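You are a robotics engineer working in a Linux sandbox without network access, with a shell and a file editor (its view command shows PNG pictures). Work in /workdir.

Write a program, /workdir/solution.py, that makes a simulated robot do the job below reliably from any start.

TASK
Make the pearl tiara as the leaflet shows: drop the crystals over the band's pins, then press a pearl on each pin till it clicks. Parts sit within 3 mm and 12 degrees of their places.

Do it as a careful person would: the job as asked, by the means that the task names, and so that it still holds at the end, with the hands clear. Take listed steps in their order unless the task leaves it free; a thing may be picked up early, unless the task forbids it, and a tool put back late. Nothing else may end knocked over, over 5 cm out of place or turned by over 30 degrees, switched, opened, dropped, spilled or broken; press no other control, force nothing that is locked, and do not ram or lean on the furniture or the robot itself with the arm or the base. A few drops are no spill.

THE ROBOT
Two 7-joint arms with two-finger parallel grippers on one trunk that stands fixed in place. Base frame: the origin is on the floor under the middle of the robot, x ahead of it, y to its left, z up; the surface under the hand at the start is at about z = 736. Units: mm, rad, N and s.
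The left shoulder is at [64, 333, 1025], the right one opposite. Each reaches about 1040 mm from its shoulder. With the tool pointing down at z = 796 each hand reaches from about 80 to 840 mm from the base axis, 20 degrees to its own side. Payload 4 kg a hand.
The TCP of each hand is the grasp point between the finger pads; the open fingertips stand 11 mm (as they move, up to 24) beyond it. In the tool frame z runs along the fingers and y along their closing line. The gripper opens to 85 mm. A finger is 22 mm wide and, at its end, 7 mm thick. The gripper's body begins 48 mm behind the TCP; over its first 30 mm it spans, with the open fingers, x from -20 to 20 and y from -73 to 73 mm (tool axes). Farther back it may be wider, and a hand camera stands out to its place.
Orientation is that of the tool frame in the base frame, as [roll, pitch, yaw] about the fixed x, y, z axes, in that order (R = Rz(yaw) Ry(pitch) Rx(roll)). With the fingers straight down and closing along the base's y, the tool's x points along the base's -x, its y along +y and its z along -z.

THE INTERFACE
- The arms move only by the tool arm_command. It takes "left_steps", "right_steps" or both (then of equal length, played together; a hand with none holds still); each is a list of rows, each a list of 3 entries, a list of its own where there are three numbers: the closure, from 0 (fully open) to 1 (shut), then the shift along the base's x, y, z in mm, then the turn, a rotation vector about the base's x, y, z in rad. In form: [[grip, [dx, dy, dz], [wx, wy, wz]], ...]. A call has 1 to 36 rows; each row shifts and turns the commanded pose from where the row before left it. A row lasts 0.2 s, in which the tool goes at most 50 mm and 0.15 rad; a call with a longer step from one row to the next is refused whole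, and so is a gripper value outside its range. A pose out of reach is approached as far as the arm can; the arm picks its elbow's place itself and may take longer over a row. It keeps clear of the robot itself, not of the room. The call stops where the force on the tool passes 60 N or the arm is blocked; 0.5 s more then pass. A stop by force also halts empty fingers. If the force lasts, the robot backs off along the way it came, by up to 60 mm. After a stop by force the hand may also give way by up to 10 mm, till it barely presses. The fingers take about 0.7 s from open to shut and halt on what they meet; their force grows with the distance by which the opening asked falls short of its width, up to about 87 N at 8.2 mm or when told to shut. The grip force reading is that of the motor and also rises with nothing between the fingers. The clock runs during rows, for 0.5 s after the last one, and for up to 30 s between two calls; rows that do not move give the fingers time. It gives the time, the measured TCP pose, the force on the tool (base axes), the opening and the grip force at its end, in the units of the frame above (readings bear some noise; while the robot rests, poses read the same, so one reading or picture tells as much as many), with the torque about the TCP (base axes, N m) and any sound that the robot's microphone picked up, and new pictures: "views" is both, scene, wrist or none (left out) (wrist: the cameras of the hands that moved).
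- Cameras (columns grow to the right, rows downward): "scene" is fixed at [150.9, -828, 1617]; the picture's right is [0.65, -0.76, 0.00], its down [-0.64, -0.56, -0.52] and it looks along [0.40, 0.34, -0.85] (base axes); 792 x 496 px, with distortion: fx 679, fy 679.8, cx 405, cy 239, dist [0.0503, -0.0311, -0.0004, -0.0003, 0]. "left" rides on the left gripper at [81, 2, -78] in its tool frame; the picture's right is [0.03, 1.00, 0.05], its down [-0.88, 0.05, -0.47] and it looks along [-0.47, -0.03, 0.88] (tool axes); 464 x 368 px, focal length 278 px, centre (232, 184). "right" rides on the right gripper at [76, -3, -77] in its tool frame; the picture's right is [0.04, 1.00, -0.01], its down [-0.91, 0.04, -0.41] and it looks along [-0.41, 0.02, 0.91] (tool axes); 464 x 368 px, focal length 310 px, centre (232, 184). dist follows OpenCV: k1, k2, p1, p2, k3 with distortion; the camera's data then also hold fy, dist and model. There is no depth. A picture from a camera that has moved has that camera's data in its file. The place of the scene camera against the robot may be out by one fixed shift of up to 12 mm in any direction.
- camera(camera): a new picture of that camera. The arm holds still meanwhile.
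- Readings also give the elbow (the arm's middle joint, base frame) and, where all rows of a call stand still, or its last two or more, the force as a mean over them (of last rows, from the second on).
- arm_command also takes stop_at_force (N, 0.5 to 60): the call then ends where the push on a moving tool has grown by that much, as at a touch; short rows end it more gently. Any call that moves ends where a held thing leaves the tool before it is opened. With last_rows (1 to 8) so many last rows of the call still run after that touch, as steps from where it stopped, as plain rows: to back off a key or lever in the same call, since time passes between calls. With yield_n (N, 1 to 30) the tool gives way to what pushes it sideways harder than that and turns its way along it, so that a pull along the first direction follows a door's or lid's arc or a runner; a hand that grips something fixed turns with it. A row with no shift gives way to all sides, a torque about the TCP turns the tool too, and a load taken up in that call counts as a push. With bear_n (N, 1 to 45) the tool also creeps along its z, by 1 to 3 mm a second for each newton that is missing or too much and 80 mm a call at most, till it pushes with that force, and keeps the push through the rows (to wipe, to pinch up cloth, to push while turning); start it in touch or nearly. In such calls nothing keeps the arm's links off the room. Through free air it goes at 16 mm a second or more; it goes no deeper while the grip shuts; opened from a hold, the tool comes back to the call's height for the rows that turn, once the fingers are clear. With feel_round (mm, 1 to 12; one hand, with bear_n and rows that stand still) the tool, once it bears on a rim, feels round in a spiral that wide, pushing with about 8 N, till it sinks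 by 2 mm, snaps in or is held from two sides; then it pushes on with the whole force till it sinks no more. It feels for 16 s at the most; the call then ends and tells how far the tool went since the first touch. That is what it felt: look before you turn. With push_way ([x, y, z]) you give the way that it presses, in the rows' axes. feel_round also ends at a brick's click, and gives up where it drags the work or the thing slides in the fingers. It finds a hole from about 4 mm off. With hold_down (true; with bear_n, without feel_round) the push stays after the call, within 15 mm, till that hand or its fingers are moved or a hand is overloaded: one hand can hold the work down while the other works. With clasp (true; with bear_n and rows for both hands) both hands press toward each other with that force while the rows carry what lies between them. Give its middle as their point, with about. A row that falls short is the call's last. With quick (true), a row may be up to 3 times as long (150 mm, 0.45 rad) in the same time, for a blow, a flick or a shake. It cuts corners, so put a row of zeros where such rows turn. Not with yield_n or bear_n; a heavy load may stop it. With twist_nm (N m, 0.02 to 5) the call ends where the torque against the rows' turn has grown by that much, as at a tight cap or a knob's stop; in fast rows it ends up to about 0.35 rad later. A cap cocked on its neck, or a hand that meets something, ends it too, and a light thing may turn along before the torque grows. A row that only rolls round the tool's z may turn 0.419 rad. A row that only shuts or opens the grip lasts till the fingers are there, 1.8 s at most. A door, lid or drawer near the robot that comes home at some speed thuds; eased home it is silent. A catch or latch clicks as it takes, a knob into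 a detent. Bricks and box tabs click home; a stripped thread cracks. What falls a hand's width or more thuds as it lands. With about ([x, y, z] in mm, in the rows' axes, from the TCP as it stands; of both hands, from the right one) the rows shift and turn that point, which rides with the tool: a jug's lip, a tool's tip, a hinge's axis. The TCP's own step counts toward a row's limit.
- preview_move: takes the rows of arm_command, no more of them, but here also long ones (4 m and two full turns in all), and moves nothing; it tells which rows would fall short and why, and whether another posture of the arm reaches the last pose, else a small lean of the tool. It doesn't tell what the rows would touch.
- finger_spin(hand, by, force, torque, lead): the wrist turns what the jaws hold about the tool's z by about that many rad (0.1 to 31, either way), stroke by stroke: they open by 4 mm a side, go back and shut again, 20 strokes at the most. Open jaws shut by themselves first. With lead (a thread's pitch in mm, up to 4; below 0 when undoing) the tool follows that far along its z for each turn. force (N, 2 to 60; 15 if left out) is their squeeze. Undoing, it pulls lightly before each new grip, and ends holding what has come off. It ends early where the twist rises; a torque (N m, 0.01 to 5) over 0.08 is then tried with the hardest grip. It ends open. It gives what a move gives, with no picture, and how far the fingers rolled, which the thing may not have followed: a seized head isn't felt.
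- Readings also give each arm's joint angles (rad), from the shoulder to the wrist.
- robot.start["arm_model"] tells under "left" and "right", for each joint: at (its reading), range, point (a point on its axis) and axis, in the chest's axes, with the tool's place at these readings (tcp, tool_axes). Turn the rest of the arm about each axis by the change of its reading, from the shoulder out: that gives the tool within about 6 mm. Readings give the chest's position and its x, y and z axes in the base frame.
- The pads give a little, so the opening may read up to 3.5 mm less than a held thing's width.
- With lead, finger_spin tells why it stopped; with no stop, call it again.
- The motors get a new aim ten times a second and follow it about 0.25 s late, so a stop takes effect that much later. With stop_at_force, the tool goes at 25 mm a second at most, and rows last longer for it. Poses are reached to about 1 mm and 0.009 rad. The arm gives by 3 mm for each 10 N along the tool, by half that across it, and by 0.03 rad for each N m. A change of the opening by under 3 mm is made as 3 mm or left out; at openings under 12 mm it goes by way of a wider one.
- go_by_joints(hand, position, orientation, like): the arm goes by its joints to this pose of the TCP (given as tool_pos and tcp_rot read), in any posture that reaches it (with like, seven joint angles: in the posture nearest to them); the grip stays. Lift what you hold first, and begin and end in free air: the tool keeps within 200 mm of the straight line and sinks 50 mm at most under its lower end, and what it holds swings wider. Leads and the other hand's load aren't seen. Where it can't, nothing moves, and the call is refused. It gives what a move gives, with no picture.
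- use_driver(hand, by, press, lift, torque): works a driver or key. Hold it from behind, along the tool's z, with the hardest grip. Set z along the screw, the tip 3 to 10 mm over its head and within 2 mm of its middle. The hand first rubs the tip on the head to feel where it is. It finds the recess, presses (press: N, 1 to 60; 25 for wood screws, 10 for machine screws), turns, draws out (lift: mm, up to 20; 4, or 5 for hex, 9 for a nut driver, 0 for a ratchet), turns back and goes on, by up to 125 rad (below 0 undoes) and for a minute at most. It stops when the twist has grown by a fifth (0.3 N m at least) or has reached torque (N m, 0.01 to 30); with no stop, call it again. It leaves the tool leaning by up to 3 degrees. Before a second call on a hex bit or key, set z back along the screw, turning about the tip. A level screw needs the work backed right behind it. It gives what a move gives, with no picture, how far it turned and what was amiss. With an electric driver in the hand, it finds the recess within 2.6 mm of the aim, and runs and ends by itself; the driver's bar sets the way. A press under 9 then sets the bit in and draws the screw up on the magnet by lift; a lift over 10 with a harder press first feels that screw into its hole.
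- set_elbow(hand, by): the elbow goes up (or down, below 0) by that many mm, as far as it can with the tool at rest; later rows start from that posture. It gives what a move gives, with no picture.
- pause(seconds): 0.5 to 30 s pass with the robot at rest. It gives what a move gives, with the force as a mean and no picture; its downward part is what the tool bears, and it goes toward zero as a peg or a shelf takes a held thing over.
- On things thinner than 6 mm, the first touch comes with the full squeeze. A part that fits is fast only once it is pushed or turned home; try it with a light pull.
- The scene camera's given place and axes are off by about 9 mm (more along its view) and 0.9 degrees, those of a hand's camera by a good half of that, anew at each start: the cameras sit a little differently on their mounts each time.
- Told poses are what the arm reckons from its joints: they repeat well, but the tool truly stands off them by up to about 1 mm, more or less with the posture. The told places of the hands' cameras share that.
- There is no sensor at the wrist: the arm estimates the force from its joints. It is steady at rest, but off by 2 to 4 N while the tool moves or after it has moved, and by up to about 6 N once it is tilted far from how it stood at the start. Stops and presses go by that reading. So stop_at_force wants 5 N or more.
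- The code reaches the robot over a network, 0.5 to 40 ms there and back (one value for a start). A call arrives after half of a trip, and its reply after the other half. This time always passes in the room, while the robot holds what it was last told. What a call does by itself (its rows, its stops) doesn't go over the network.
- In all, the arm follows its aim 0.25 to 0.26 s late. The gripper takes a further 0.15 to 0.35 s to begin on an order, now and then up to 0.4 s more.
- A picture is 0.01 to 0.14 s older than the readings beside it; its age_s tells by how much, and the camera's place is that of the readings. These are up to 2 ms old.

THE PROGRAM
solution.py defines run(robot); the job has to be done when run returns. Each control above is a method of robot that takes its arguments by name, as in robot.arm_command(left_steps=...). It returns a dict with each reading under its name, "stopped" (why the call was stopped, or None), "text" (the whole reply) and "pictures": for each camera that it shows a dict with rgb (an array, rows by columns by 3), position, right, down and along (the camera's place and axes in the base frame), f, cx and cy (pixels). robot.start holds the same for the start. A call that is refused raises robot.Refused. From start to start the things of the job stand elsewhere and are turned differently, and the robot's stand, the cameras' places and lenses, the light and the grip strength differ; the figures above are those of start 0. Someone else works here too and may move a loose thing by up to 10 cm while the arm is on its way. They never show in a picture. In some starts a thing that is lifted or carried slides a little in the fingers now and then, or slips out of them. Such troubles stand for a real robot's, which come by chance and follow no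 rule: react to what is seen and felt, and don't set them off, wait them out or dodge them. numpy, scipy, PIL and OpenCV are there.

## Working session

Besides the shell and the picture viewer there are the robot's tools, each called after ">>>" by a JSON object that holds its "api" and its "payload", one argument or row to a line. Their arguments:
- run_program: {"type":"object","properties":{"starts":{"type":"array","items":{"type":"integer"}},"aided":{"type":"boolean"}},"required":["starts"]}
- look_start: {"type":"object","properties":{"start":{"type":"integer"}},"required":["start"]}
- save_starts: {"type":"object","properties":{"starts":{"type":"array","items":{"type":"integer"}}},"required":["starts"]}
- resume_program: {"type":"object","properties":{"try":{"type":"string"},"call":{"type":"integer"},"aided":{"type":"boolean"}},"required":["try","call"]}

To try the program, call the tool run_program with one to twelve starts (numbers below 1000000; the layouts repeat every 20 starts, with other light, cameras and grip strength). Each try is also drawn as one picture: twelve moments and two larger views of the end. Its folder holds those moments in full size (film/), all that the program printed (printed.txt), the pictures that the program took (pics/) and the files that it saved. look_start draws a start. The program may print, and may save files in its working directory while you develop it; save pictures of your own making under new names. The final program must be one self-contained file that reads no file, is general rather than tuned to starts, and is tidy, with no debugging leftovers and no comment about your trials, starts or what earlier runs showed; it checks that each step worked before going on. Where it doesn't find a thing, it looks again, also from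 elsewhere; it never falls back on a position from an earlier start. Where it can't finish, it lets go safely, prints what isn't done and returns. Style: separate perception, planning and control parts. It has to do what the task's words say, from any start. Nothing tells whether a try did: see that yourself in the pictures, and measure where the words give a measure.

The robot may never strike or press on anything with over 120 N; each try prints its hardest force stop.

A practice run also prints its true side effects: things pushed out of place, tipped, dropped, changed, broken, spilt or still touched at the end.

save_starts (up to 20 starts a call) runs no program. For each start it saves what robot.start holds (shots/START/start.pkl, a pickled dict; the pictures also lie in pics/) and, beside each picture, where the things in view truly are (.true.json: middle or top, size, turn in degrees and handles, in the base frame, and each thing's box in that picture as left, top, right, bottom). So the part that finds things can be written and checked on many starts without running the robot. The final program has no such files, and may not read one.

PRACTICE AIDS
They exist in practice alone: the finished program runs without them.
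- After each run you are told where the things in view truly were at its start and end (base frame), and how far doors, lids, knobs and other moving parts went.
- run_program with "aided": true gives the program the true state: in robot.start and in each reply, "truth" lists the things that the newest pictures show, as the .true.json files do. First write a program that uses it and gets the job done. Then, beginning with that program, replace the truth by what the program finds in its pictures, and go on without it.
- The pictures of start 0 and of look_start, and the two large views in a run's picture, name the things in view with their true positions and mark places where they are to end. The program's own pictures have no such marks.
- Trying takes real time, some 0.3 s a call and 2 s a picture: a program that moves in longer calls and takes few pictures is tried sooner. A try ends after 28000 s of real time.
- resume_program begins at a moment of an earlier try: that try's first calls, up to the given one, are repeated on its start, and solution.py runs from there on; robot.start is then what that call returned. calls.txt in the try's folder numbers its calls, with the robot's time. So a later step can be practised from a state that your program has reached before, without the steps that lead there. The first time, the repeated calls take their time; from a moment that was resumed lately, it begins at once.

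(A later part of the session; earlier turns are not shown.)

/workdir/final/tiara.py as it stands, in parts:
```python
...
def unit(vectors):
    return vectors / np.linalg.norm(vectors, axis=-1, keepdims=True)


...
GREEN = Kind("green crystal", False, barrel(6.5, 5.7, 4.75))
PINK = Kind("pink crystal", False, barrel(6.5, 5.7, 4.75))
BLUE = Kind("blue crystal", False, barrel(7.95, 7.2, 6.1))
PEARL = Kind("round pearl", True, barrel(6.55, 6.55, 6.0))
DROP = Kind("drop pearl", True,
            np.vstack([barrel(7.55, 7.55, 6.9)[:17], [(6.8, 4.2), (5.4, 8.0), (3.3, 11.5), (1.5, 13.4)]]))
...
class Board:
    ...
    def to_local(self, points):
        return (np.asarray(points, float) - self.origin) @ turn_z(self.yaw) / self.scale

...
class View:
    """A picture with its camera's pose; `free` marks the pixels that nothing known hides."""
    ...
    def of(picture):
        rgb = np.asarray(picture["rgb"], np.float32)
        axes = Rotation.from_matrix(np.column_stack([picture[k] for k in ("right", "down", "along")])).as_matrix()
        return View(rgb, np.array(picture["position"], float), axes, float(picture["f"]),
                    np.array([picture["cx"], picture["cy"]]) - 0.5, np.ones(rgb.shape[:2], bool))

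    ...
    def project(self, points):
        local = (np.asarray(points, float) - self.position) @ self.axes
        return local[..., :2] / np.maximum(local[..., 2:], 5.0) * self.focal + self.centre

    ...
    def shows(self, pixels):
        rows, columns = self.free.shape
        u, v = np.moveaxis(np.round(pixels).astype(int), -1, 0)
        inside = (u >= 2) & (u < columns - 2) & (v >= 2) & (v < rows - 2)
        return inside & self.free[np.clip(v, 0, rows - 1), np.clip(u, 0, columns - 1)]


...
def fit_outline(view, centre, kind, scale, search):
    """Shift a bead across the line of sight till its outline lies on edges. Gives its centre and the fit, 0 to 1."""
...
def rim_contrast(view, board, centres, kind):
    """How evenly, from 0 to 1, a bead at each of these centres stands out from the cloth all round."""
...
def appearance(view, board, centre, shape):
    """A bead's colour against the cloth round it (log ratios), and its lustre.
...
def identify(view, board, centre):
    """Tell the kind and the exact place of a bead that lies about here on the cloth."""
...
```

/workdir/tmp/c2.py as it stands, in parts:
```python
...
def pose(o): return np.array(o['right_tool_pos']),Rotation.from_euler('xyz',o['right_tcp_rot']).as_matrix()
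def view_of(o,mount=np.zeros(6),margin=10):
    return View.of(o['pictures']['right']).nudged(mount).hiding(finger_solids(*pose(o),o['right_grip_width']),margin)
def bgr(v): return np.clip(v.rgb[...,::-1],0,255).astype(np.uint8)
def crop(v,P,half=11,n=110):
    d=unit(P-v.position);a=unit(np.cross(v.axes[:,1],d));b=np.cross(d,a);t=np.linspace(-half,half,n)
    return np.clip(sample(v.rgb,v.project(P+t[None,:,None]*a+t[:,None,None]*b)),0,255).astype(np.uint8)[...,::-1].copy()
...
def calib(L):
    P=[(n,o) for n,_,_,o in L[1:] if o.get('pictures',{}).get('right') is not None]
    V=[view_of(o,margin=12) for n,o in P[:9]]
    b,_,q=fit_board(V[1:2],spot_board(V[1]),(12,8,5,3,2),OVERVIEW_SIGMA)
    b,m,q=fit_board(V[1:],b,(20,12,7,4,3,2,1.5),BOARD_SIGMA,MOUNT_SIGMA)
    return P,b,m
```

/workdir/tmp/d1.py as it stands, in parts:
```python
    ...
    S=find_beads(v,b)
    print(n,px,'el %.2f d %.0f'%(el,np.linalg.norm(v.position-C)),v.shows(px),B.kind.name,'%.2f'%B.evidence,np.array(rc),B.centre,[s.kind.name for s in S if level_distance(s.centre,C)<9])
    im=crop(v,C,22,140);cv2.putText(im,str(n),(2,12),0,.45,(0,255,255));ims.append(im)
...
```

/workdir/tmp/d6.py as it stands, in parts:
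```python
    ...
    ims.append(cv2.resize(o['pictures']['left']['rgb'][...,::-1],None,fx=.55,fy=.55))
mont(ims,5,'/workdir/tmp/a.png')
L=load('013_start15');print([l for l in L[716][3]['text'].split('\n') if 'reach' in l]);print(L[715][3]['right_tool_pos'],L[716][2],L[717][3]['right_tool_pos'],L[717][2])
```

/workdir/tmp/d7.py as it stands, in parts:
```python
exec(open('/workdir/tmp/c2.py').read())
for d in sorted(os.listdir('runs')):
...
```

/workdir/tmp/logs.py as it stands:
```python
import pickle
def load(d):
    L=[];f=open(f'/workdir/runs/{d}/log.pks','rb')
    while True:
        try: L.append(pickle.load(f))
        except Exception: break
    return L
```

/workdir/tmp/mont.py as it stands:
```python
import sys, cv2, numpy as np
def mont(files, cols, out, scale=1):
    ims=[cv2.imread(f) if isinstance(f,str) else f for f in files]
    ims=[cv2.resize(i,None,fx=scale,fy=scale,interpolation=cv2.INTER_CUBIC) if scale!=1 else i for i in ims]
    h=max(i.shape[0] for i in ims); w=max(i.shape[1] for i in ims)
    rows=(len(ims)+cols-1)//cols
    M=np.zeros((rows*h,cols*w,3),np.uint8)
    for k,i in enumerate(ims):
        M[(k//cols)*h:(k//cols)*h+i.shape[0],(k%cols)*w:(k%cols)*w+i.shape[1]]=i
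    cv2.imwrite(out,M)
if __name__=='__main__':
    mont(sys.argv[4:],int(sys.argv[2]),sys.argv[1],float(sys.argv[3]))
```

>>> {"api": "run_program", "payload": {
  "starts": [2011,2012,2013,2014,2015,2016,2017,2018,2019,2020,2021,2022]
}}

```text
start 2011: the program ran to its end; ended at 597 s after 480 calls; force stops 0; side effects: none; picture: runs/015_start2011/film.png
truly, at the start (base frame, mm): green tiara crystal middle [715.0, -510.0, 763.0], turned 89.0 degrees; green tiara crystal middle [734.0, -220.0, 763.0], turned -147.0 degrees; pink tiara crystal middle [643.0, -268.0, 763.0], turned 43.0 degrees; large blue tiara crystal middle [649.0, -231.0, 764.0], turned 87.0 degrees; large blue tiara crystal middle [601.0, -536.0, 764.0], turned 51.0 degrees; green tiara crystal middle [765.0, -500.0, 763.0], turned 87.0 degrees; pink tiara crystal middle [639.0, -516.0, 763.0], turned 27.0 degrees; green tiara crystal middle [582.0, -256.0, 763.0], turned -139.0 degrees; round tiara pearl middle [696.0, -280.0, 764.0], turned -93.0 degrees; round tiara pearl middle [648.0, -591.0, 764.0], turned -169.0 degrees; round tiara pearl middle [713.0, -260.0, 764.0], turned -12.0 degrees; tiara drop pearl middle [580.0, -291.0, 768.0], turned -161.0 degrees; round tiara pearl middle [616.0, -579.0, 764.0], turned -159.0 degrees; round tiara pearl middle [749.0, -585.0, 764.0], turned 34.0 degrees; round tiara pearl middle [697.0, -575.0, 764.0], turned -120.0 degrees; tiara band middle [651.0, -414.0, 779.0], turned -85.0 degrees
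truly, at the end (base frame, mm): green tiara crystal middle [616.0, -445.0, 774.0], turned 165.0 degrees; green tiara crystal middle [611.0, -391.0, 774.0], turned -119.0 degrees; pink tiara crystal middle [612.0, -390.0, 784.0], turned 70.0 degrees; large blue tiara crystal middle [608.0, -418.0, 789.0], turned 138.0 degrees; large blue tiara crystal middle [608.0, -418.0, 776.0], turned 104.0 degrees; green tiara crystal middle [626.0, -367.0, 774.0], turned 98.0 degrees; pink tiara crystal middle [616.0, -444.0, 784.0], turned 104.0 degrees; green tiara crystal middle [634.0, -465.0, 774.0], turned -41.0 degrees; round tiara pearl middle [612.0, -390.0, 796.0], turned -66.0 degrees; round tiara pearl middle [659.0, -478.0, 776.0], turned 135.0 degrees; round tiara pearl middle [616.0, -445.0, 796.0], turned 64.0 degrees; tiara drop pearl middle [608.0, -418.0, 806.0], turned -109.0 degrees; round tiara pearl middle [626.0, -367.0, 786.0], turned -145.0 degrees; round tiara pearl middle [649.0, -351.0, 776.0], turned 24.0 degrees; round tiara pearl middle [634.0, -466.0, 786.0], turned -21.0 degrees; tiara band middle [651.0, -415.0, 779.0], turned -86.0 degrees
The tiara is finished: every bead was seen or felt on its pin and every pearl clicked.

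start 2012: the program ran to its end; ended at 271 s after 197 calls; force stops 0; side effects: none; picture: runs/015_start2012/film.png
truly, at the start (base frame, mm): green tiara crystal middle [454.0, -630.0, 765.0], turned -6.0 degrees; green tiara crystal middle [611.0, -642.0, 765.0], turned 138.0 degrees; pink tiara crystal middle [647.0, -322.0, 765.0], turned 159.0 degrees; large blue tiara crystal middle [527.0, -347.0, 766.0], turned 37.0 degrees; large blue tiara crystal middle [657.0, -368.0, 766.0], turned -77.0 degrees; green tiara crystal middle [581.0, -304.0, 765.0], turned -67.0 degrees; pink tiara crystal middle [541.0, -658.0, 765.0], turned -79.0 degrees; green tiara crystal middle [627.0, -358.0, 765.0], turned 128.0 degrees; round tiara pearl middle [502.0, -610.0, 766.0], turned -109.0 degrees; round tiara pearl middle [469.0, -581.0, 766.0], turned 0.0 degrees; round tiara pearl middle [535.0, -318.0, 766.0], turned -48.0 degrees; tiara drop pearl middle [602.0, -666.0, 770.0], turned 125.0 degrees; round tiara pearl middle [555.0, -607.0, 766.0], turned 126.0 degrees; round tiara pearl middle [567.0, -371.0, 766.0], turned -55.0 degrees; round tiara pearl middle [505.0, -643.0, 766.0], turned -59.0 degrees; brooch frame middle [561.0, -24.0, 774.0], turned -65.0 degrees
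truly, at the end (base frame, mm): green tiara crystal middle [515.0, -531.0, 777.0], turned 77.0 degrees; green tiara crystal middle [503.0, -507.0, 777.0], turned -163.0 degrees; pink tiara crystal middle [647.0, -322.0, 765.0], turned 159.0 degrees; large blue tiara crystal middle [502.0, -479.0, 778.0], turned 73.0 degrees; large blue tiara crystal middle [657.0, -368.0, 766.0], turned -77.0 degrees; green tiara crystal middle [581.0, -304.0, 765.0], turned -67.0 degrees; pink tiara crystal middle [541.0, -658.0, 765.0], turned -79.0 degrees; green tiara crystal middle [513.0, -454.0, 776.0], turned 165.0 degrees; round tiara pearl middle [502.0, -610.0, 766.0], turned -109.0 degrees; round tiara pearl middle [469.0, -581.0, 766.0], turned 0.0 degrees; round tiara pearl middle [535.0, -318.0, 766.0], turned -48.0 degrees; tiara drop pearl middle [602.0, -666.0, 770.0], turned 125.0 degrees; round tiara pearl middle [555.0, -607.0, 766.0], turned 126.0 degrees; round tiara pearl middle [567.0, -371.0, 766.0], turned -55.0 degrees; round tiara pearl middle [505.0, -643.0, 766.0], turned -59.0 degrees; tiara band middle [543.0, -487.0, 781.0], turned -100.0 degrees
Stopped: no green crystal was found.
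Not done: green crystal on pin 2, pink crystal on pin -1, blue crystal on pin 0, pink crystal on pin 1, drop pearl on pin 0, round pearl on pin -1, round pearl on pin 1, round pearl on pin -2, round pearl on pin 2, round pearl on pin -3, round pearl on pin 3.

start 2013: the program ran to its end; ended at 667 s after 556 calls; force stops 0; side effects: none; picture: runs/015_start2013/film.png
truly, at the start (base frame, mm): green tiara crystal middle [542.0, -302.0, 764.0], turned 174.0 degrees; green tiara crystal middle [795.0, -524.0, 764.0], turned 132.0 degrees; pink tiara crystal middle [682.0, -543.0, 764.0], turned 62.0 degrees; large blue tiara crystal middle [740.0, -484.0, 765.0], turned -52.0 degrees; large blue tiara crystal middle [656.0, -287.0, 765.0], turned -132.0 degrees; green tiara crystal middle [682.0, -289.0, 764.0], turned -3.0 degrees; pink tiara crystal middle [704.0, -529.0, 764.0], turned -7.0 degrees; green tiara crystal middle [667.0, -580.0, 764.0], turned -138.0 degrees; round tiara pearl middle [757.0, -537.0, 765.0], turned -162.0 degrees; round tiara pearl middle [578.0, -278.0, 765.0], turned -33.0 degrees; round tiara pearl middle [729.0, -580.0, 765.0], turned -25.0 degrees; tiara drop pearl middle [589.0, -344.0, 769.0], turned 85.0 degrees; round tiara pearl middle [802.0, -475.0, 765.0], turned 122.0 degrees; round tiara pearl middle [621.0, -302.0, 765.0], turned 139.0 degrees; round tiara pearl middle [664.0, -255.0, 765.0], turned -99.0 degrees; green leaf stone middle [463.0, 54.0, 765.0], turned -38.0 degrees
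truly, at the end (base frame, mm): green tiara crystal middle [670.0, -473.0, 775.0], turned 114.0 degrees; green tiara crystal middle [630.0, -388.0, 775.0], turned -168.0 degrees; pink tiara crystal middle [625.0, -414.0, 784.0], turned 109.0 degrees; large blue tiara crystal middle [631.0, -439.0, 789.0], turned -33.0 degrees; large blue tiara crystal middle [632.0, -440.0, 776.0], turned -45.0 degrees; green tiara crystal middle [625.0, -414.0, 775.0], turned 46.0 degrees; pink tiara crystal middle [647.0, -461.0, 784.0], turned 89.0 degrees; round tiara pearl middle [697.0, -475.0, 777.0], turned 176.0 degrees; round tiara pearl middle [671.0, -473.0, 786.0], turned -95.0 degrees; round tiara pearl middle [625.0, -414.0, 795.0], turned 21.0 degrees; tiara drop pearl middle [631.0, -440.0, 805.0], turned 160.0 degrees; round tiara pearl middle [644.0, -366.0, 777.0], turned -177.0 degrees; round tiara pearl middle [647.0, -460.0, 795.0], turned -124.0 degrees; round tiara pearl middle [630.0, -388.0, 786.0], turned -73.0 degrees; tiara band middle [668.0, -422.0, 780.0], turned -64.0 degrees; blue project board middle [688.0, -412.0, 757.0], turned -65.0 degrees
Pin 3: the round pearl was not at its place.
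The tiara is finished: every bead was seen or felt on its pin and every pearl clicked.

start 2014: the program ran to its end; ended at 670 s after 533 calls; force stops 0; side effects: none; picture: runs/015_start2014/film.png
truly, at the start (base frame, mm): green tiara crystal middle [525.0, -686.0, 755.0], turned 91.0 degrees; green tiara crystal middle [649.0, -365.0, 755.0], turned -69.0 degrees; pink tiara crystal middle [626.0, -672.0, 755.0], turned 102.0 degrees; large blue tiara crystal middle [651.0, -322.0, 756.0], turned -159.0 degrees; large blue tiara crystal middle [546.0, -390.0, 756.0], turned 131.0 degrees; green tiara crystal middle [591.0, -609.0, 755.0], turned -65.0 degrees; pink tiara crystal middle [531.0, -321.0, 755.0], turned -83.0 degrees; green tiara crystal middle [581.0, -669.0, 755.0], turned 5.0 degrees; round tiara pearl middle [582.0, -364.0, 756.0], turned 35.0 degrees; round tiara pearl middle [482.0, -657.0, 756.0], turned 67.0 degrees; round tiara pearl middle [497.0, -352.0, 756.0], turned 86.0 degrees; tiara drop pearl middle [474.0, -368.0, 761.0], turned -178.0 degrees; round tiara pearl middle [483.0, -605.0, 756.0], turned -93.0 degrees; round tiara pearl middle [647.0, -614.0, 756.0], turned -16.0 degrees; round tiara pearl middle [533.0, -594.0, 756.0], turned -134.0 degrees; tiara band middle [536.0, -503.0, 772.0], turned -93.0 degrees
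truly, at the end (base frame, mm): green tiara crystal middle [519.0, -452.0, 767.0], turned 87.0 degrees; green tiara crystal middle [498.0, -528.0, 767.0], turned -1.0 degrees; pink tiara crystal middle [498.0, -528.0, 776.0], turned 166.0 degrees; large blue tiara crystal middle [493.0, -500.0, 781.0], turned -118.0 degrees; large blue tiara crystal middle [494.0, -500.0, 768.0], turned 173.0 degrees; green tiara crystal middle [513.0, -551.0, 767.0], turned 28.0 degrees; pink tiara crystal middle [501.0, -473.0, 776.0], turned -63.0 degrees; green tiara crystal middle [502.0, -473.0, 767.0], turned 27.0 degrees; round tiara pearl middle [519.0, -452.0, 778.0], turned 31.0 degrees; round tiara pearl middle [502.0, -473.0, 788.0], turned 86.0 degrees; round tiara pearl middle [498.0, -527.0, 788.0], turned 153.0 degrees; tiara drop pearl middle [494.0, -500.0, 798.0], turned -135.0 degrees; round tiara pearl middle [513.0, -551.0, 778.0], turned -2.0 degrees; round tiara pearl middle [544.0, -439.0, 768.0], turned -44.0 degrees; round tiara pearl middle [536.0, -566.0, 768.0], turned 142.0 degrees; tiara band middle [537.0, -503.0, 772.0], turned -94.0 degrees
The tiara is finished: every bead was seen or felt on its pin and every pearl clicked.

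start 2015: the program ran to its end; ended at 642 s after 524 calls; force stops 0; side effects: none; picture: runs/015_start2015/film.png
truly, at the start (base frame, mm): green tiara crystal middle [660.0, -237.0, 760.0], turned 172.0 degrees; green tiara crystal middle [684.0, -293.0, 760.0], turned -40.0 degrees; pink tiara crystal middle [721.0, -300.0, 760.0], turned 8.0 degrees; large blue tiara crystal middle [775.0, -305.0, 761.0], turned 129.0 degrees; green tiara crystal middle [823.0, -523.0, 759.0], turned 103.0 degrees; pink tiara crystal middle [765.0, -549.0, 760.0], turned -87.0 degrees; green tiara crystal middle [719.0, -537.0, 760.0], turned 111.0 degrees; round tiara pearl middle [807.0, -553.0, 761.0], turned -100.0 degrees; round tiara pearl middle [697.0, -567.0, 761.0], turned 10.0 degrees; round tiara pearl middle [695.0, -526.0, 761.0], turned -158.0 degrees; tiara drop pearl middle [651.0, -317.0, 765.0], turned 43.0 degrees; round tiara pearl middle [756.0, -519.0, 761.0], turned -177.0 degrees; round tiara pearl middle [727.0, -578.0, 761.0], turned 37.0 degrees; round tiara pearl middle [689.0, -242.0, 761.0], turned -110.0 degrees; green leaf stone middle [529.0, 108.0, 761.0], turned -65.0 degrees; neck wire stand middle [159.0, -765.0, 870.0], turned -166.0 degrees
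truly, at the end (base frame, mm): green tiara crystal middle [682.0, -439.0, 771.0], turned -96.0 degrees; green tiara crystal middle [699.0, -459.0, 771.0], turned 63.0 degrees; pink tiara crystal middle [682.0, -440.0, 780.0], turned 82.0 degrees; large blue tiara crystal middle [674.0, -414.0, 772.0], turned 72.0 degrees; large blue tiara crystal middle [674.0, -414.0, 784.0], turned -178.0 degrees; green tiara crystal middle [690.0, -366.0, 771.0], turned 139.0 degrees; pink tiara crystal middle [677.0, -389.0, 780.0], turned -135.0 degrees; green tiara crystal middle [677.0, -388.0, 771.0], turned 178.0 degrees; round tiara pearl middle [711.0, -350.0, 772.0], turned -68.0 degrees; round tiara pearl middle [700.0, -459.0, 781.0], turned 136.0 degrees; round tiara pearl middle [682.0, -439.0, 791.0], turned -81.0 degrees; tiara drop pearl middle [674.0, -414.0, 800.0], turned 46.0 degrees; round tiara pearl middle [724.0, -469.0, 772.0], turned 128.0 degrees; round tiara pearl middle [690.0, -366.0, 781.0], turned 41.0 degrees; round tiara pearl middle [677.0, -388.0, 791.0], turned -81.0 degrees; tiara band middle [714.0, -410.0, 775.0], turned -84.0 degrees
The tiara is finished: every bead was seen or felt on its pin and every pearl clicked.

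start 2016: the program ran to its end; ended at 658 s after 547 calls; force stops 0; side effects: none; picture: runs/015_start2016/film.png
truly, at the start (base frame, mm): green tiara crystal middle [572.0, -596.0, 750.0], turned -55.0 degrees; green tiara crystal middle [621.0, -295.0, 750.0], turned -96.0 degrees; pink tiara crystal middle [593.0, -266.0, 750.0], turned 25.0 degrees; large blue tiara crystal middle [663.0, -574.0, 752.0], turned -32.0 degrees; large blue tiara crystal middle [630.0, -549.0, 752.0], turned -77.0 degrees; green tiara crystal middle [709.0, -578.0, 750.0], turned -37.0 degrees; pink tiara crystal middle [736.0, -339.0, 750.0], turned -26.0 degrees; green tiara crystal middle [689.0, -615.0, 750.0], turned 78.0 degrees; round tiara pearl middle [718.0, -295.0, 752.0], turned 42.0 degrees; round tiara pearl middle [657.0, -544.0, 752.0], turned -138.0 degrees; round tiara pearl middle [643.0, -270.0, 752.0], turned 3.0 degrees; tiara drop pearl middle [589.0, -305.0, 756.0], turned -179.0 degrees; round tiara pearl middle [615.0, -578.0, 752.0], turned 36.0 degrees; round tiara pearl middle [752.0, -283.0, 752.0], turned 1.0 degrees; round tiara pearl middle [573.0, -560.0, 752.0], turned -15.0 degrees; blue petal stone middle [434.0, -77.0, 751.0], turned -111.0 degrees
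truly, at the end (base frame, mm): green tiara crystal middle [613.0, -474.0, 762.0], turned 33.0 degrees; pink tiara crystal middle [599.0, -451.0, 772.0], turned 93.0 degrees; large blue tiara crystal middle [596.0, -423.0, 776.0], turned -11.0 degrees; large blue tiara crystal middle [596.0, -424.0, 763.0], turned -39.0 degrees; pink tiara crystal middle [604.0, -398.0, 772.0], turned -7.0 degrees; green tiara crystal middle [622.0, -377.0, 762.0], turned 71.0 degrees; round tiara pearl middle [646.0, -366.0, 764.0], turned 12.0 degrees; round tiara pearl middle [622.0, -377.0, 773.0], turned -144.0 degrees; round tiara pearl middle [613.0, -474.0, 773.0], turned 93.0 degrees; tiara drop pearl middle [596.0, -424.0, 793.0], turned -137.0 degrees; round tiara pearl middle [599.0, -451.0, 783.0], turned 101.0 degrees; round tiara pearl middle [635.0, -490.0, 764.0], turned -64.0 degrees; round tiara pearl middle [604.0, -398.0, 783.0], turned 3.0 degrees; tiara band middle [638.0, -428.0, 767.0], turned -95.0 degrees; blue project board middle [661.0, -429.0, 744.0], turned -96.0 degrees; blue petal stone middle [510.0, -144.0, 751.0], turned 23.0 degrees
The tiara is finished: every bead was seen or felt on its pin and every pearl clicked.

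start 2017: the program ran to its end; ended at 589 s after 468 calls; force stops 0; side effects: none; picture: runs/015_start2017/film.png
truly, at the start (base frame, mm): green tiara crystal middle [711.0, -274.0, 761.0], turned 90.0 degrees; green tiara crystal middle [663.0, -248.0, 761.0], turned 51.0 degrees; pink tiara crystal middle [743.0, -595.0, 761.0], turned -89.0 degrees; large blue tiara crystal middle [679.0, -593.0, 762.0], turned -160.0 degrees; large blue tiara crystal middle [643.0, -576.0, 762.0], turned 1.0 degrees; green tiara crystal middle [682.0, -549.0, 761.0], turned -128.0 degrees; pink tiara crystal middle [747.0, -522.0, 761.0], turned -50.0 degrees; green tiara crystal middle [649.0, -538.0, 761.0], turned -20.0 degrees; round tiara pearl middle [799.0, -516.0, 762.0], turned 158.0 degrees; round tiara pearl middle [628.0, -294.0, 762.0], turned -62.0 degrees; round tiara pearl middle [601.0, -253.0, 762.0], turned -57.0 degrees; tiara drop pearl middle [612.0, -334.0, 766.0], turned -160.0 degrees; round tiara pearl middle [784.0, -570.0, 762.0], turned 162.0 degrees; round tiara pearl middle [716.0, -245.0, 762.0], turned -90.0 degrees; round tiara pearl middle [740.0, -269.0, 762.0], turned 60.0 degrees; green leaf stone middle [604.0, -115.0, 761.0], turned -8.0 degrees
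truly, at the end (base frame, mm): green tiara crystal middle [663.0, -477.0, 772.0], turned 26.0 degrees; green tiara crystal middle [644.0, -457.0, 772.0], turned 133.0 degrees; pink tiara crystal middle [634.0, -405.0, 782.0], turned -2.0 degrees; large blue tiara crystal middle [633.0, -432.0, 774.0], turned -91.0 degrees; large blue tiara crystal middle [633.0, -432.0, 786.0], turned 58.0 degrees; green tiara crystal middle [647.0, -380.0, 772.0], turned -117.0 degrees; pink tiara crystal middle [644.0, -458.0, 782.0], turned 29.0 degrees; green tiara crystal middle [635.0, -404.0, 772.0], turned 20.0 degrees; round tiara pearl middle [690.0, -487.0, 774.0], turned 147.0 degrees; round tiara pearl middle [635.0, -405.0, 794.0], turned -29.0 degrees; round tiara pearl middle [644.0, -458.0, 794.0], turned 24.0 degrees; tiara drop pearl middle [634.0, -432.0, 804.0], turned -103.0 degrees; round tiara pearl middle [668.0, -362.0, 774.0], turned -168.0 degrees; round tiara pearl middle [664.0, -477.0, 784.0], turned 160.0 degrees; round tiara pearl middle [647.0, -380.0, 784.0], turned 68.0 degrees; tiara band middle [676.0, -425.0, 777.0], turned -80.0 degrees
The tiara is finished: every bead was seen or felt on its pin and every pearl clicked.

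start 2018: the program ran to its end; ended at 720 s after 573 calls; force stops 0; side effects: none; picture: runs/015_start2018/film.png
truly, at the start (base frame, mm): green tiara crystal middle [513.0, -633.0, 756.0], turned -4.0 degrees; green tiara crystal middle [581.0, -585.0, 756.0], turned 104.0 degrees; pink tiara crystal middle [669.0, -578.0, 756.0], turned -13.0 degrees; large blue tiara crystal middle [497.0, -370.0, 758.0], turned -129.0 degrees; large blue tiara crystal middle [498.0, -279.0, 758.0], turned 84.0 degrees; green tiara crystal middle [588.0, -336.0, 756.0], turned -85.0 degrees; pink tiara crystal middle [532.0, -585.0, 756.0], turned 106.0 degrees; green tiara crystal middle [533.0, -330.0, 756.0], turned -4.0 degrees; round tiara pearl middle [623.0, -344.0, 758.0], turned 148.0 degrees; round tiara pearl middle [544.0, -290.0, 758.0], turned -174.0 degrees; round tiara pearl middle [535.0, -661.0, 758.0], turned -139.0 degrees; tiara drop pearl middle [633.0, -289.0, 762.0], turned -54.0 degrees; round tiara pearl middle [616.0, -636.0, 758.0], turned -88.0 degrees; round tiara pearl middle [659.0, -622.0, 758.0], turned -121.0 degrees; round tiara pearl middle [479.0, -578.0, 758.0], turned 3.0 degrees; brooch frame middle [570.0, -48.0, 765.0], turned -86.0 degrees
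truly, at the end (base frame, mm): green tiara crystal middle [531.0, -416.0, 768.0], turned -36.0 degrees; pink tiara crystal middle [514.0, -439.0, 778.0], turned 10.0 degrees; large blue tiara crystal middle [508.0, -467.0, 770.0], turned -82.0 degrees; large blue tiara crystal middle [508.0, -467.0, 783.0], turned 130.0 degrees; green tiara crystal middle [514.0, -440.0, 768.0], turned -61.0 degrees; pink tiara crystal middle [513.0, -495.0, 778.0], turned 174.0 degrees; green tiara crystal middle [530.0, -518.0, 768.0], turned 91.0 degrees; round tiara pearl middle [530.0, -517.0, 780.0], turned -117.0 degrees; round tiara pearl middle [530.0, -417.0, 780.0], turned -176.0 degrees; round tiara pearl middle [554.0, -532.0, 770.0], turned 159.0 degrees; tiara drop pearl middle [508.0, -467.0, 800.0], turned -7.0 degrees; round tiara pearl middle [514.0, -439.0, 790.0], turned -65.0 degrees; round tiara pearl middle [513.0, -495.0, 790.0], turned -50.0 degrees; round tiara pearl middle [555.0, -403.0, 770.0], turned -21.0 degrees; tiara band middle [551.0, -467.0, 773.0], turned -90.0 degrees; blue project board middle [575.0, -467.0, 749.0], turned -90.0 degrees
The tiara is finished: every bead was seen or felt on its pin and every pearl clicked.

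start 2019: the program ran to its end; ended at 544 s after 423 calls; force stops 0; side effects: none; picture: runs/015_start2019/film.png
truly, at the start (base frame, mm): green tiara crystal middle [467.0, -595.0, 759.0], turned 10.0 degrees; green tiara crystal middle [622.0, -367.0, 759.0], turned 138.0 degrees; pink tiara crystal middle [533.0, -632.0, 759.0], turned 32.0 degrees; large blue tiara crystal middle [621.0, -611.0, 760.0], turned 29.0 degrees; large blue tiara crystal middle [536.0, -381.0, 760.0], turned -110.0 degrees; green tiara crystal middle [612.0, -670.0, 759.0], turned -56.0 degrees; pink tiara crystal middle [475.0, -315.0, 759.0], turned 58.0 degrees; green tiara crystal middle [521.0, -663.0, 759.0], turned 22.0 degrees; round tiara pearl middle [527.0, -356.0, 760.0], turned -151.0 degrees; round tiara pearl middle [513.0, -599.0, 760.0], turned -58.0 degrees; round tiara pearl middle [560.0, -652.0, 760.0], turned 133.0 degrees; tiara drop pearl middle [467.0, -378.0, 764.0], turned 152.0 degrees; round tiara pearl middle [592.0, -371.0, 760.0], turned -106.0 degrees; round tiara pearl middle [603.0, -405.0, 760.0], turned 13.0 degrees; round tiara pearl middle [463.0, -666.0, 760.0], turned 44.0 degrees; brooch frame middle [518.0, -78.0, 768.0], turned -45.0 degrees
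truly, at the end (base frame, mm): green tiara crystal middle [483.0, -531.0, 770.0], turned 75.0 degrees; green tiara crystal middle [497.0, -554.0, 770.0], turned -128.0 degrees; pink tiara crystal middle [487.0, -477.0, 780.0], turned 86.0 degrees; large blue tiara crystal middle [479.0, -504.0, 772.0], turned 73.0 degrees; large blue tiara crystal middle [479.0, -504.0, 784.0], turned -106.0 degrees; green tiara crystal middle [504.0, -457.0, 770.0], turned -63.0 degrees; pink tiara crystal middle [483.0, -531.0, 780.0], turned 123.0 degrees; green tiara crystal middle [487.0, -477.0, 770.0], turned 41.0 degrees; round tiara pearl middle [497.0, -554.0, 782.0], turned -60.0 degrees; round tiara pearl middle [483.0, -531.0, 791.0], turned 8.0 degrees; round tiara pearl middle [505.0, -457.0, 782.0], turned 128.0 degrees; tiara drop pearl middle [479.0, -504.0, 801.0], turned -166.0 degrees; round tiara pearl middle [519.0, -570.0, 772.0], turned 179.0 degrees; round tiara pearl middle [529.0, -445.0, 772.0], turned -16.0 degrees; round tiara pearl middle [487.0, -478.0, 791.0], turned 62.0 degrees; tiara band middle [521.0, -507.0, 775.0], turned -95.0 degrees
The tiara is finished: every bead was seen or felt on its pin and every pearl clicked.

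start 2020: the program ran to its end; ended at 629 s after 504 calls; force stops 0; side effects: none; picture: runs/015_start2020/film.png
truly, at the start (base frame, mm): green tiara crystal middle [565.0, -375.0, 752.0], turned -177.0 degrees; green tiara crystal middle [571.0, -620.0, 752.0], turned 111.0 degrees; pink tiara crystal middle [510.0, -682.0, 752.0], turned 65.0 degrees; large blue tiara crystal middle [483.0, -667.0, 753.0], turned 92.0 degrees; large blue tiara crystal middle [422.0, -677.0, 753.0], turned 33.0 degrees; green tiara crystal middle [481.0, -635.0, 752.0], turned -10.0 degrees; pink tiara crystal middle [519.0, -353.0, 752.0], turned -46.0 degrees; green tiara crystal middle [476.0, -324.0, 752.0], turned -145.0 degrees; round tiara pearl middle [493.0, -392.0, 753.0], turned -54.0 degrees; round tiara pearl middle [603.0, -414.0, 753.0], turned 174.0 degrees; round tiara pearl middle [622.0, -368.0, 753.0], turned -105.0 degrees; tiara drop pearl middle [478.0, -370.0, 757.0], turned 41.0 degrees; round tiara pearl middle [430.0, -595.0, 753.0], turned -140.0 degrees; round tiara pearl middle [555.0, -668.0, 753.0], turned 152.0 degrees; round tiara pearl middle [539.0, -629.0, 753.0], turned 134.0 degrees; green leaf stone middle [544.0, 29.0, 753.0], turned -107.0 degrees
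truly, at the end (base frame, mm): green tiara crystal middle [467.0, -529.0, 763.0], turned -118.0 degrees; green tiara crystal middle [475.0, -478.0, 763.0], turned 122.0 degrees; pink tiara crystal middle [476.0, -477.0, 773.0], turned 78.0 degrees; large blue tiara crystal middle [466.0, -502.0, 777.0], turned 160.0 degrees; large blue tiara crystal middle [465.0, -502.0, 764.0], turned 70.0 degrees; green tiara crystal middle [495.0, -458.0, 763.0], turned -34.0 degrees; pink tiara crystal middle [467.0, -529.0, 773.0], turned 15.0 degrees; green tiara crystal middle [479.0, -553.0, 763.0], turned -60.0 degrees; round tiara pearl middle [467.0, -529.0, 784.0], turned 8.0 degrees; round tiara pearl middle [520.0, -449.0, 765.0], turned 140.0 degrees; round tiara pearl middle [500.0, -570.0, 765.0], turned -125.0 degrees; tiara drop pearl middle [466.0, -502.0, 794.0], turned 23.0 degrees; round tiara pearl middle [479.0, -553.0, 774.0], turned -54.0 degrees; round tiara pearl middle [495.0, -458.0, 774.0], turned 141.0 degrees; round tiara pearl middle [476.0, -477.0, 784.0], turned 147.0 degrees; tiara band middle [507.0, -509.0, 768.0], turned -100.0 degrees
Pin -3: the round pearl was not at its place.
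The tiara is finished: every bead was seen or felt on its pin and every pearl clicked.

start 2021: the program ran to its end; ended at 560 s after 433 calls; force stops 0; side effects: none; picture: runs/015_start2021/film.png
truly, at the start (base frame, mm): green tiara crystal middle [559.0, -336.0, 752.0], turned -30.0 degrees; green tiara crystal middle [699.0, -293.0, 752.0], turned -108.0 degrees; pink tiara crystal middle [734.0, -574.0, 752.0], turned 23.0 degrees; large blue tiara crystal middle [665.0, -606.0, 753.0], turned -44.0 degrees; large blue tiara crystal middle [634.0, -362.0, 753.0], turned 172.0 degrees; green tiara crystal middle [623.0, -648.0, 752.0], turned 14.0 degrees; pink tiara crystal middle [727.0, -339.0, 752.0], turned -169.0 degrees; green tiara crystal middle [730.0, -623.0, 752.0], turned 138.0 degrees; round tiara pearl middle [671.0, -365.0, 753.0], turned 60.0 degrees; round tiara pearl middle [637.0, -303.0, 753.0], turned -96.0 degrees; round tiara pearl middle [606.0, -623.0, 753.0], turned 17.0 degrees; tiara drop pearl middle [595.0, -354.0, 757.0], turned 54.0 degrees; round tiara pearl middle [695.0, -581.0, 753.0], turned 141.0 degrees; round tiara pearl middle [652.0, -641.0, 753.0], turned 31.0 degrees; round tiara pearl middle [772.0, -624.0, 753.0], turned 37.0 degrees; tiara band middle [648.0, -479.0, 768.0], turned -81.0 degrees
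truly, at the end (base frame, mm): green tiara crystal middle [616.0, -511.0, 763.0], turned 42.0 degrees; green tiara crystal middle [636.0, -530.0, 763.0], turned -173.0 degrees; pink tiara crystal middle [608.0, -458.0, 773.0], turned 55.0 degrees; large blue tiara crystal middle [607.0, -485.0, 765.0], turned 12.0 degrees; large blue tiara crystal middle [607.0, -485.0, 777.0], turned -133.0 degrees; pink tiara crystal middle [617.0, -511.0, 773.0], turned -93.0 degrees; green tiara crystal middle [621.0, -432.0, 763.0], turned 179.0 degrees; round tiara pearl middle [662.0, -541.0, 765.0], turned 7.0 degrees; round tiara pearl middle [621.0, -433.0, 775.0], turned -88.0 degrees; round tiara pearl middle [616.0, -511.0, 785.0], turned 96.0 degrees; tiara drop pearl middle [607.0, -485.0, 795.0], turned 109.0 degrees; round tiara pearl middle [636.0, -531.0, 775.0], turned 76.0 degrees; round tiara pearl middle [608.0, -457.0, 785.0], turned 63.0 degrees; round tiara pearl middle [643.0, -416.0, 765.0], turned 56.0 degrees; tiara band middle [649.0, -479.0, 768.0], turned -82.0 degrees; blue project board middle [672.0, -475.0, 745.0], turned -81.0 degrees
The tiara is finished: every bead was seen or felt on its pin and every pearl clicked.

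start 2022: the program ran to its end; ended at 584 s after 464 calls; force stops 0; side effects: none; picture: runs/015_start2022/film.png
truly, at the start (base frame, mm): green tiara crystal middle [703.0, -302.0, 756.0], turned 26.0 degrees; green tiara crystal middle [649.0, -263.0, 756.0], turned 58.0 degrees; pink tiara crystal middle [601.0, -323.0, 756.0], turned -7.0 degrees; large blue tiara crystal middle [711.0, -593.0, 758.0], turned -90.0 degrees; large blue tiara crystal middle [706.0, -528.0, 758.0], turned -132.0 degrees; green tiara crystal middle [659.0, -546.0, 756.0], turned -91.0 degrees; pink tiara crystal middle [777.0, -534.0, 756.0], turned -35.0 degrees; green tiara crystal middle [636.0, -633.0, 756.0], turned 129.0 degrees; round tiara pearl middle [626.0, -340.0, 758.0], turned 144.0 degrees; round tiara pearl middle [608.0, -298.0, 758.0], turned 152.0 degrees; round tiara pearl middle [536.0, -303.0, 758.0], turned 130.0 degrees; tiara drop pearl middle [568.0, -351.0, 762.0], turned 163.0 degrees; round tiara pearl middle [757.0, -593.0, 758.0], turned -18.0 degrees; round tiara pearl middle [670.0, -626.0, 758.0], turned -167.0 degrees; round tiara pearl middle [618.0, -594.0, 758.0], turned 47.0 degrees; tiara band middle [641.0, -453.0, 773.0], turned -73.0 degrees
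truly, at the end (base frame, mm): green tiara crystal middle [600.0, -440.0, 768.0], turned 68.0 degrees; green tiara crystal middle [609.0, -415.0, 768.0], turned 73.0 degrees; pink tiara crystal middle [616.0, -489.0, 777.0], turned 22.0 degrees; large blue tiara crystal middle [603.0, -466.0, 769.0], turned -26.0 degrees; large blue tiara crystal middle [603.0, -466.0, 781.0], turned -112.0 degrees; green tiara crystal middle [616.0, -489.0, 768.0], turned -3.0 degrees; pink tiara crystal middle [601.0, -440.0, 777.0], turned 42.0 degrees; green tiara crystal middle [637.0, -506.0, 768.0], turned 63.0 degrees; round tiara pearl middle [637.0, -505.0, 779.0], turned 81.0 degrees; round tiara pearl middle [663.0, -511.0, 769.0], turned 109.0 degrees; round tiara pearl middle [600.0, -440.0, 788.0], turned 170.0 degrees; tiara drop pearl middle [603.0, -466.0, 798.0], turned -133.0 degrees; round tiara pearl middle [627.0, -395.0, 769.0], turned 18.0 degrees; round tiara pearl middle [609.0, -414.0, 779.0], turned -151.0 degrees; round tiara pearl middle [616.0, -489.0, 788.0], turned 135.0 degrees; tiara band middle [642.0, -454.0, 773.0], turned -73.0 degrees
The tiara is finished: every bead was seen or felt on its pin and every pearl clicked.
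```

```bash
cd /workdir && ls runs/015_start2012/pics | head -8 | tr '\n' ' '; ls runs/015_start2012/pics | wc -l; f=$(ls runs/015_start2012/pics/*right.json | sed -n 3p); cat $f | tr -d ' \n' | cut -c1-600; echo; sed -n 1,4p runs/015_start2012/calls.txt | cut -c1-200
```

```text
000_left.json 000_left.png 000_right.json 000_right.png 000_scene.json 000_scene.png 003_right.json 003_right.png 72
{"position":[395.7,-508.2,1066.6],"right":[0.0162,0.9978,0.0637],"down":[0.8755,-0.0451,0.4812],"along":[0.483,0.048,-0.8743],"f":254.9,"cx":232.0,"cy":184.0,"age_s":0.046}

1 2.1 s arm_command
2 3.6 s arm_command
3 4.3 s arm_command
4 6.0 s arm_command
```

>>> {"api": "save_starts", "payload": {
  "starts": [2011,2012,2013,2014,2015,2016,2017,2018,2019,2020,2021,2022]
}}

```text
shots/2011: start.pkl, pics/000_scene.true.json, pics/000_right.true.json, pics/000_left.true.json
shots/2012: start.pkl, pics/000_scene.true.json, pics/000_right.true.json, pics/000_left.true.json
shots/2013: start.pkl, pics/000_scene.true.json, pics/000_right.true.json, pics/000_left.true.json
shots/2014: start.pkl, pics/000_scene.true.json, pics/000_right.true.json, pics/000_left.true.json
shots/2015: start.pkl, pics/000_scene.true.json, pics/000_right.true.json, pics/000_left.true.json
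shots/2016: start.pkl, pics/000_scene.true.json, pics/000_right.true.json, pics/000_left.true.json
shots/2017: start.pkl, pics/000_scene.true.json, pics/000_right.true.json, pics/000_left.true.json
shots/2018: start.pkl, pics/000_scene.true.json, pics/000_right.true.json, pics/000_left.true.json
shots/2019: start.pkl, pics/000_scene.true.json, pics/000_right.true.json, pics/000_left.true.json
shots/2020: start.pkl, pics/000_scene.true.json, pics/000_right.true.json, pics/000_left.true.json
shots/2021: start.pkl, pics/000_scene.true.json, pics/000_right.true.json, pics/000_left.true.json
shots/2022: start.pkl, pics/000_scene.true.json, pics/000_right.true.json, pics/000_left.true.json
```

```bash
cd /workdir && cat >> tmp/c2.py <<'EOF'
def load_pics(d):
    """Rebuild (n, reading) pairs from the saved pictures; the opening is taken as full."""
    st=pickle.load(open(f"/workdir/shots/{d.split('start')[1]}/start.pkl",'rb'));p0,R0=pose(st);v0=View.of(st['pictures']['right'])
    cp,cR=R0.T@(v0.position-p0),R0.T@v0.axes;L=[(0,'start',{},st)]
    for f in sorted(glob.glob(f'/workdir/runs/{d}/pics/*_right.json'))[1:]:
        j=json.load(open(f));j['rgb']=cv2.imread(f[:-4]+'png')[...,::-1];v=View.of(j);R=v.axes@cR.T
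        L.append((int(os.path.basename(f).split('_')[0]),'',{},{'pictures':{'right':j},'right_tool_pos':v.position-R@cp,'right_tcp_rot':Rotation.from_matrix(R).as_euler('xyz'),'right_grip_width':85.0}))
    return L
def true_beads(s):
    T={};K={'green':GREEN,'pink':PINK,'large':BLUE,'round':PEARL,'tiara':DROP}
    for f in glob.glob(f'/workdir/shots/{s}/pics/*.true.json'):
        J=json.load(open(f));J=J if isinstance(J,list) else J.get('things',J.get('truth'))
        for t in J:
            if 'tiara' in t['name'] and t['name'].endswith(('crystal','pearl')): T[tuple(t.get('centre',t.get('middle')))]=K[t['name'].split()[0]]
    return [(k,np.array(c)) for c,k in T.items()]
EOF
cat > tmp/d8.py <<'EOF'
exec(open('/workdir/tmp/c2.py').read())
L=load_pics('015_start2012');P,b,m=calib(L);print(b,m)
C=np.array([581,-304,b.origin[2]+4.75]);print(b.to_local(C))
ims=[];big=[]
for n,o in P[2:]:
    v=view_of(o,m,3);px=v.project(C);el=unit(v.position-C)[2]
    if not v.shows(px) or el<.6: continue
    B=identify(v,b,C);F={k:fit_outline(v,C,k,b.scale,2.5) for k in (GREEN,BLUE,PEARL,DROP)};sh=max(F,key=lambda k:F[k][1])
    col,lu=appearance(v,b,F[sh][0],sh)
    print(n,'el %.2f d %.0f'%(el,np.linalg.norm(v.position-C)),B.kind.name[:5],'ev %.2f'%B.evidence,np.array([f[1] for f in F.values()]),'rim %.2f'%rim_contrast(v,b,F[GREEN][0][None],GREEN)[0],col,'%.2f'%lu)
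    im=np.clip(crop(v,C,22,140)*1.5,0,255).astype(np.uint8);cv2.putText(im,str(n),(2,12),0,.45,(0,255,255));ims.append(im)
    if len(big)<1 or n>170 and len(big)<3: big.append(bgr(v))
mont(ims,9,'/workdir/tmp/a.png');mont(big,3,'/workdir/tmp/b.png')
EOF
python tmp/d8.py
```

```text
Board(origin=array([ 566.98, -490.8 ,  759.45]), yaw=np.float64(-0.16546984320981958), scale=np.float64(1.0104237651984924)) [ 0.69  2.34 -2.6  -0.    0.   -0.  ]
[-16.77 184.63   4.7 ]
23 el 0.82 d 201 green ev 0.89 [0.21 0.13 0.21 0.14] rim 0.67 [ 0.24  0.24 -0.09] -0.17
122 el 0.65 d 199 green ev 0.88 [0.25 0.15 0.22 0.18] rim 0.63 [ 0.35  0.32 -0.04] -0.41
159 el 0.84 d 154 green ev 0.93 [0.31 0.17 0.29 0.19] rim 0.62 [ 0.24  0.24 -0.09] -0.26
208 el 0.92 d 197 green ev 0.95 [0.26 0.12 0.25 0.14] rim 0.69 [ 0.3   0.29 -0.05] 0.08
212 el 0.60 d 304 green ev 0.77 [0.18 0.12 0.16 0.13] rim 0.59 [ 0.32  0.31 -0.09] -0.48
215 el 0.80 d 226 green ev 0.84 [0.19 0.11 0.19 0.11] rim 0.65 [ 0.29  0.3  -0.01] -0.04
222 el 0.77 d 236 green ev 0.70 [0.21 0.11 0.2  0.12] rim 0.50 [ 0.22  0.23 -0.06] -0.40
228 el 0.83 d 219 green ev 0.84 [0.24 0.13 0.23 0.12] rim 0.60 [ 0.23  0.24 -0.07] -0.22
```

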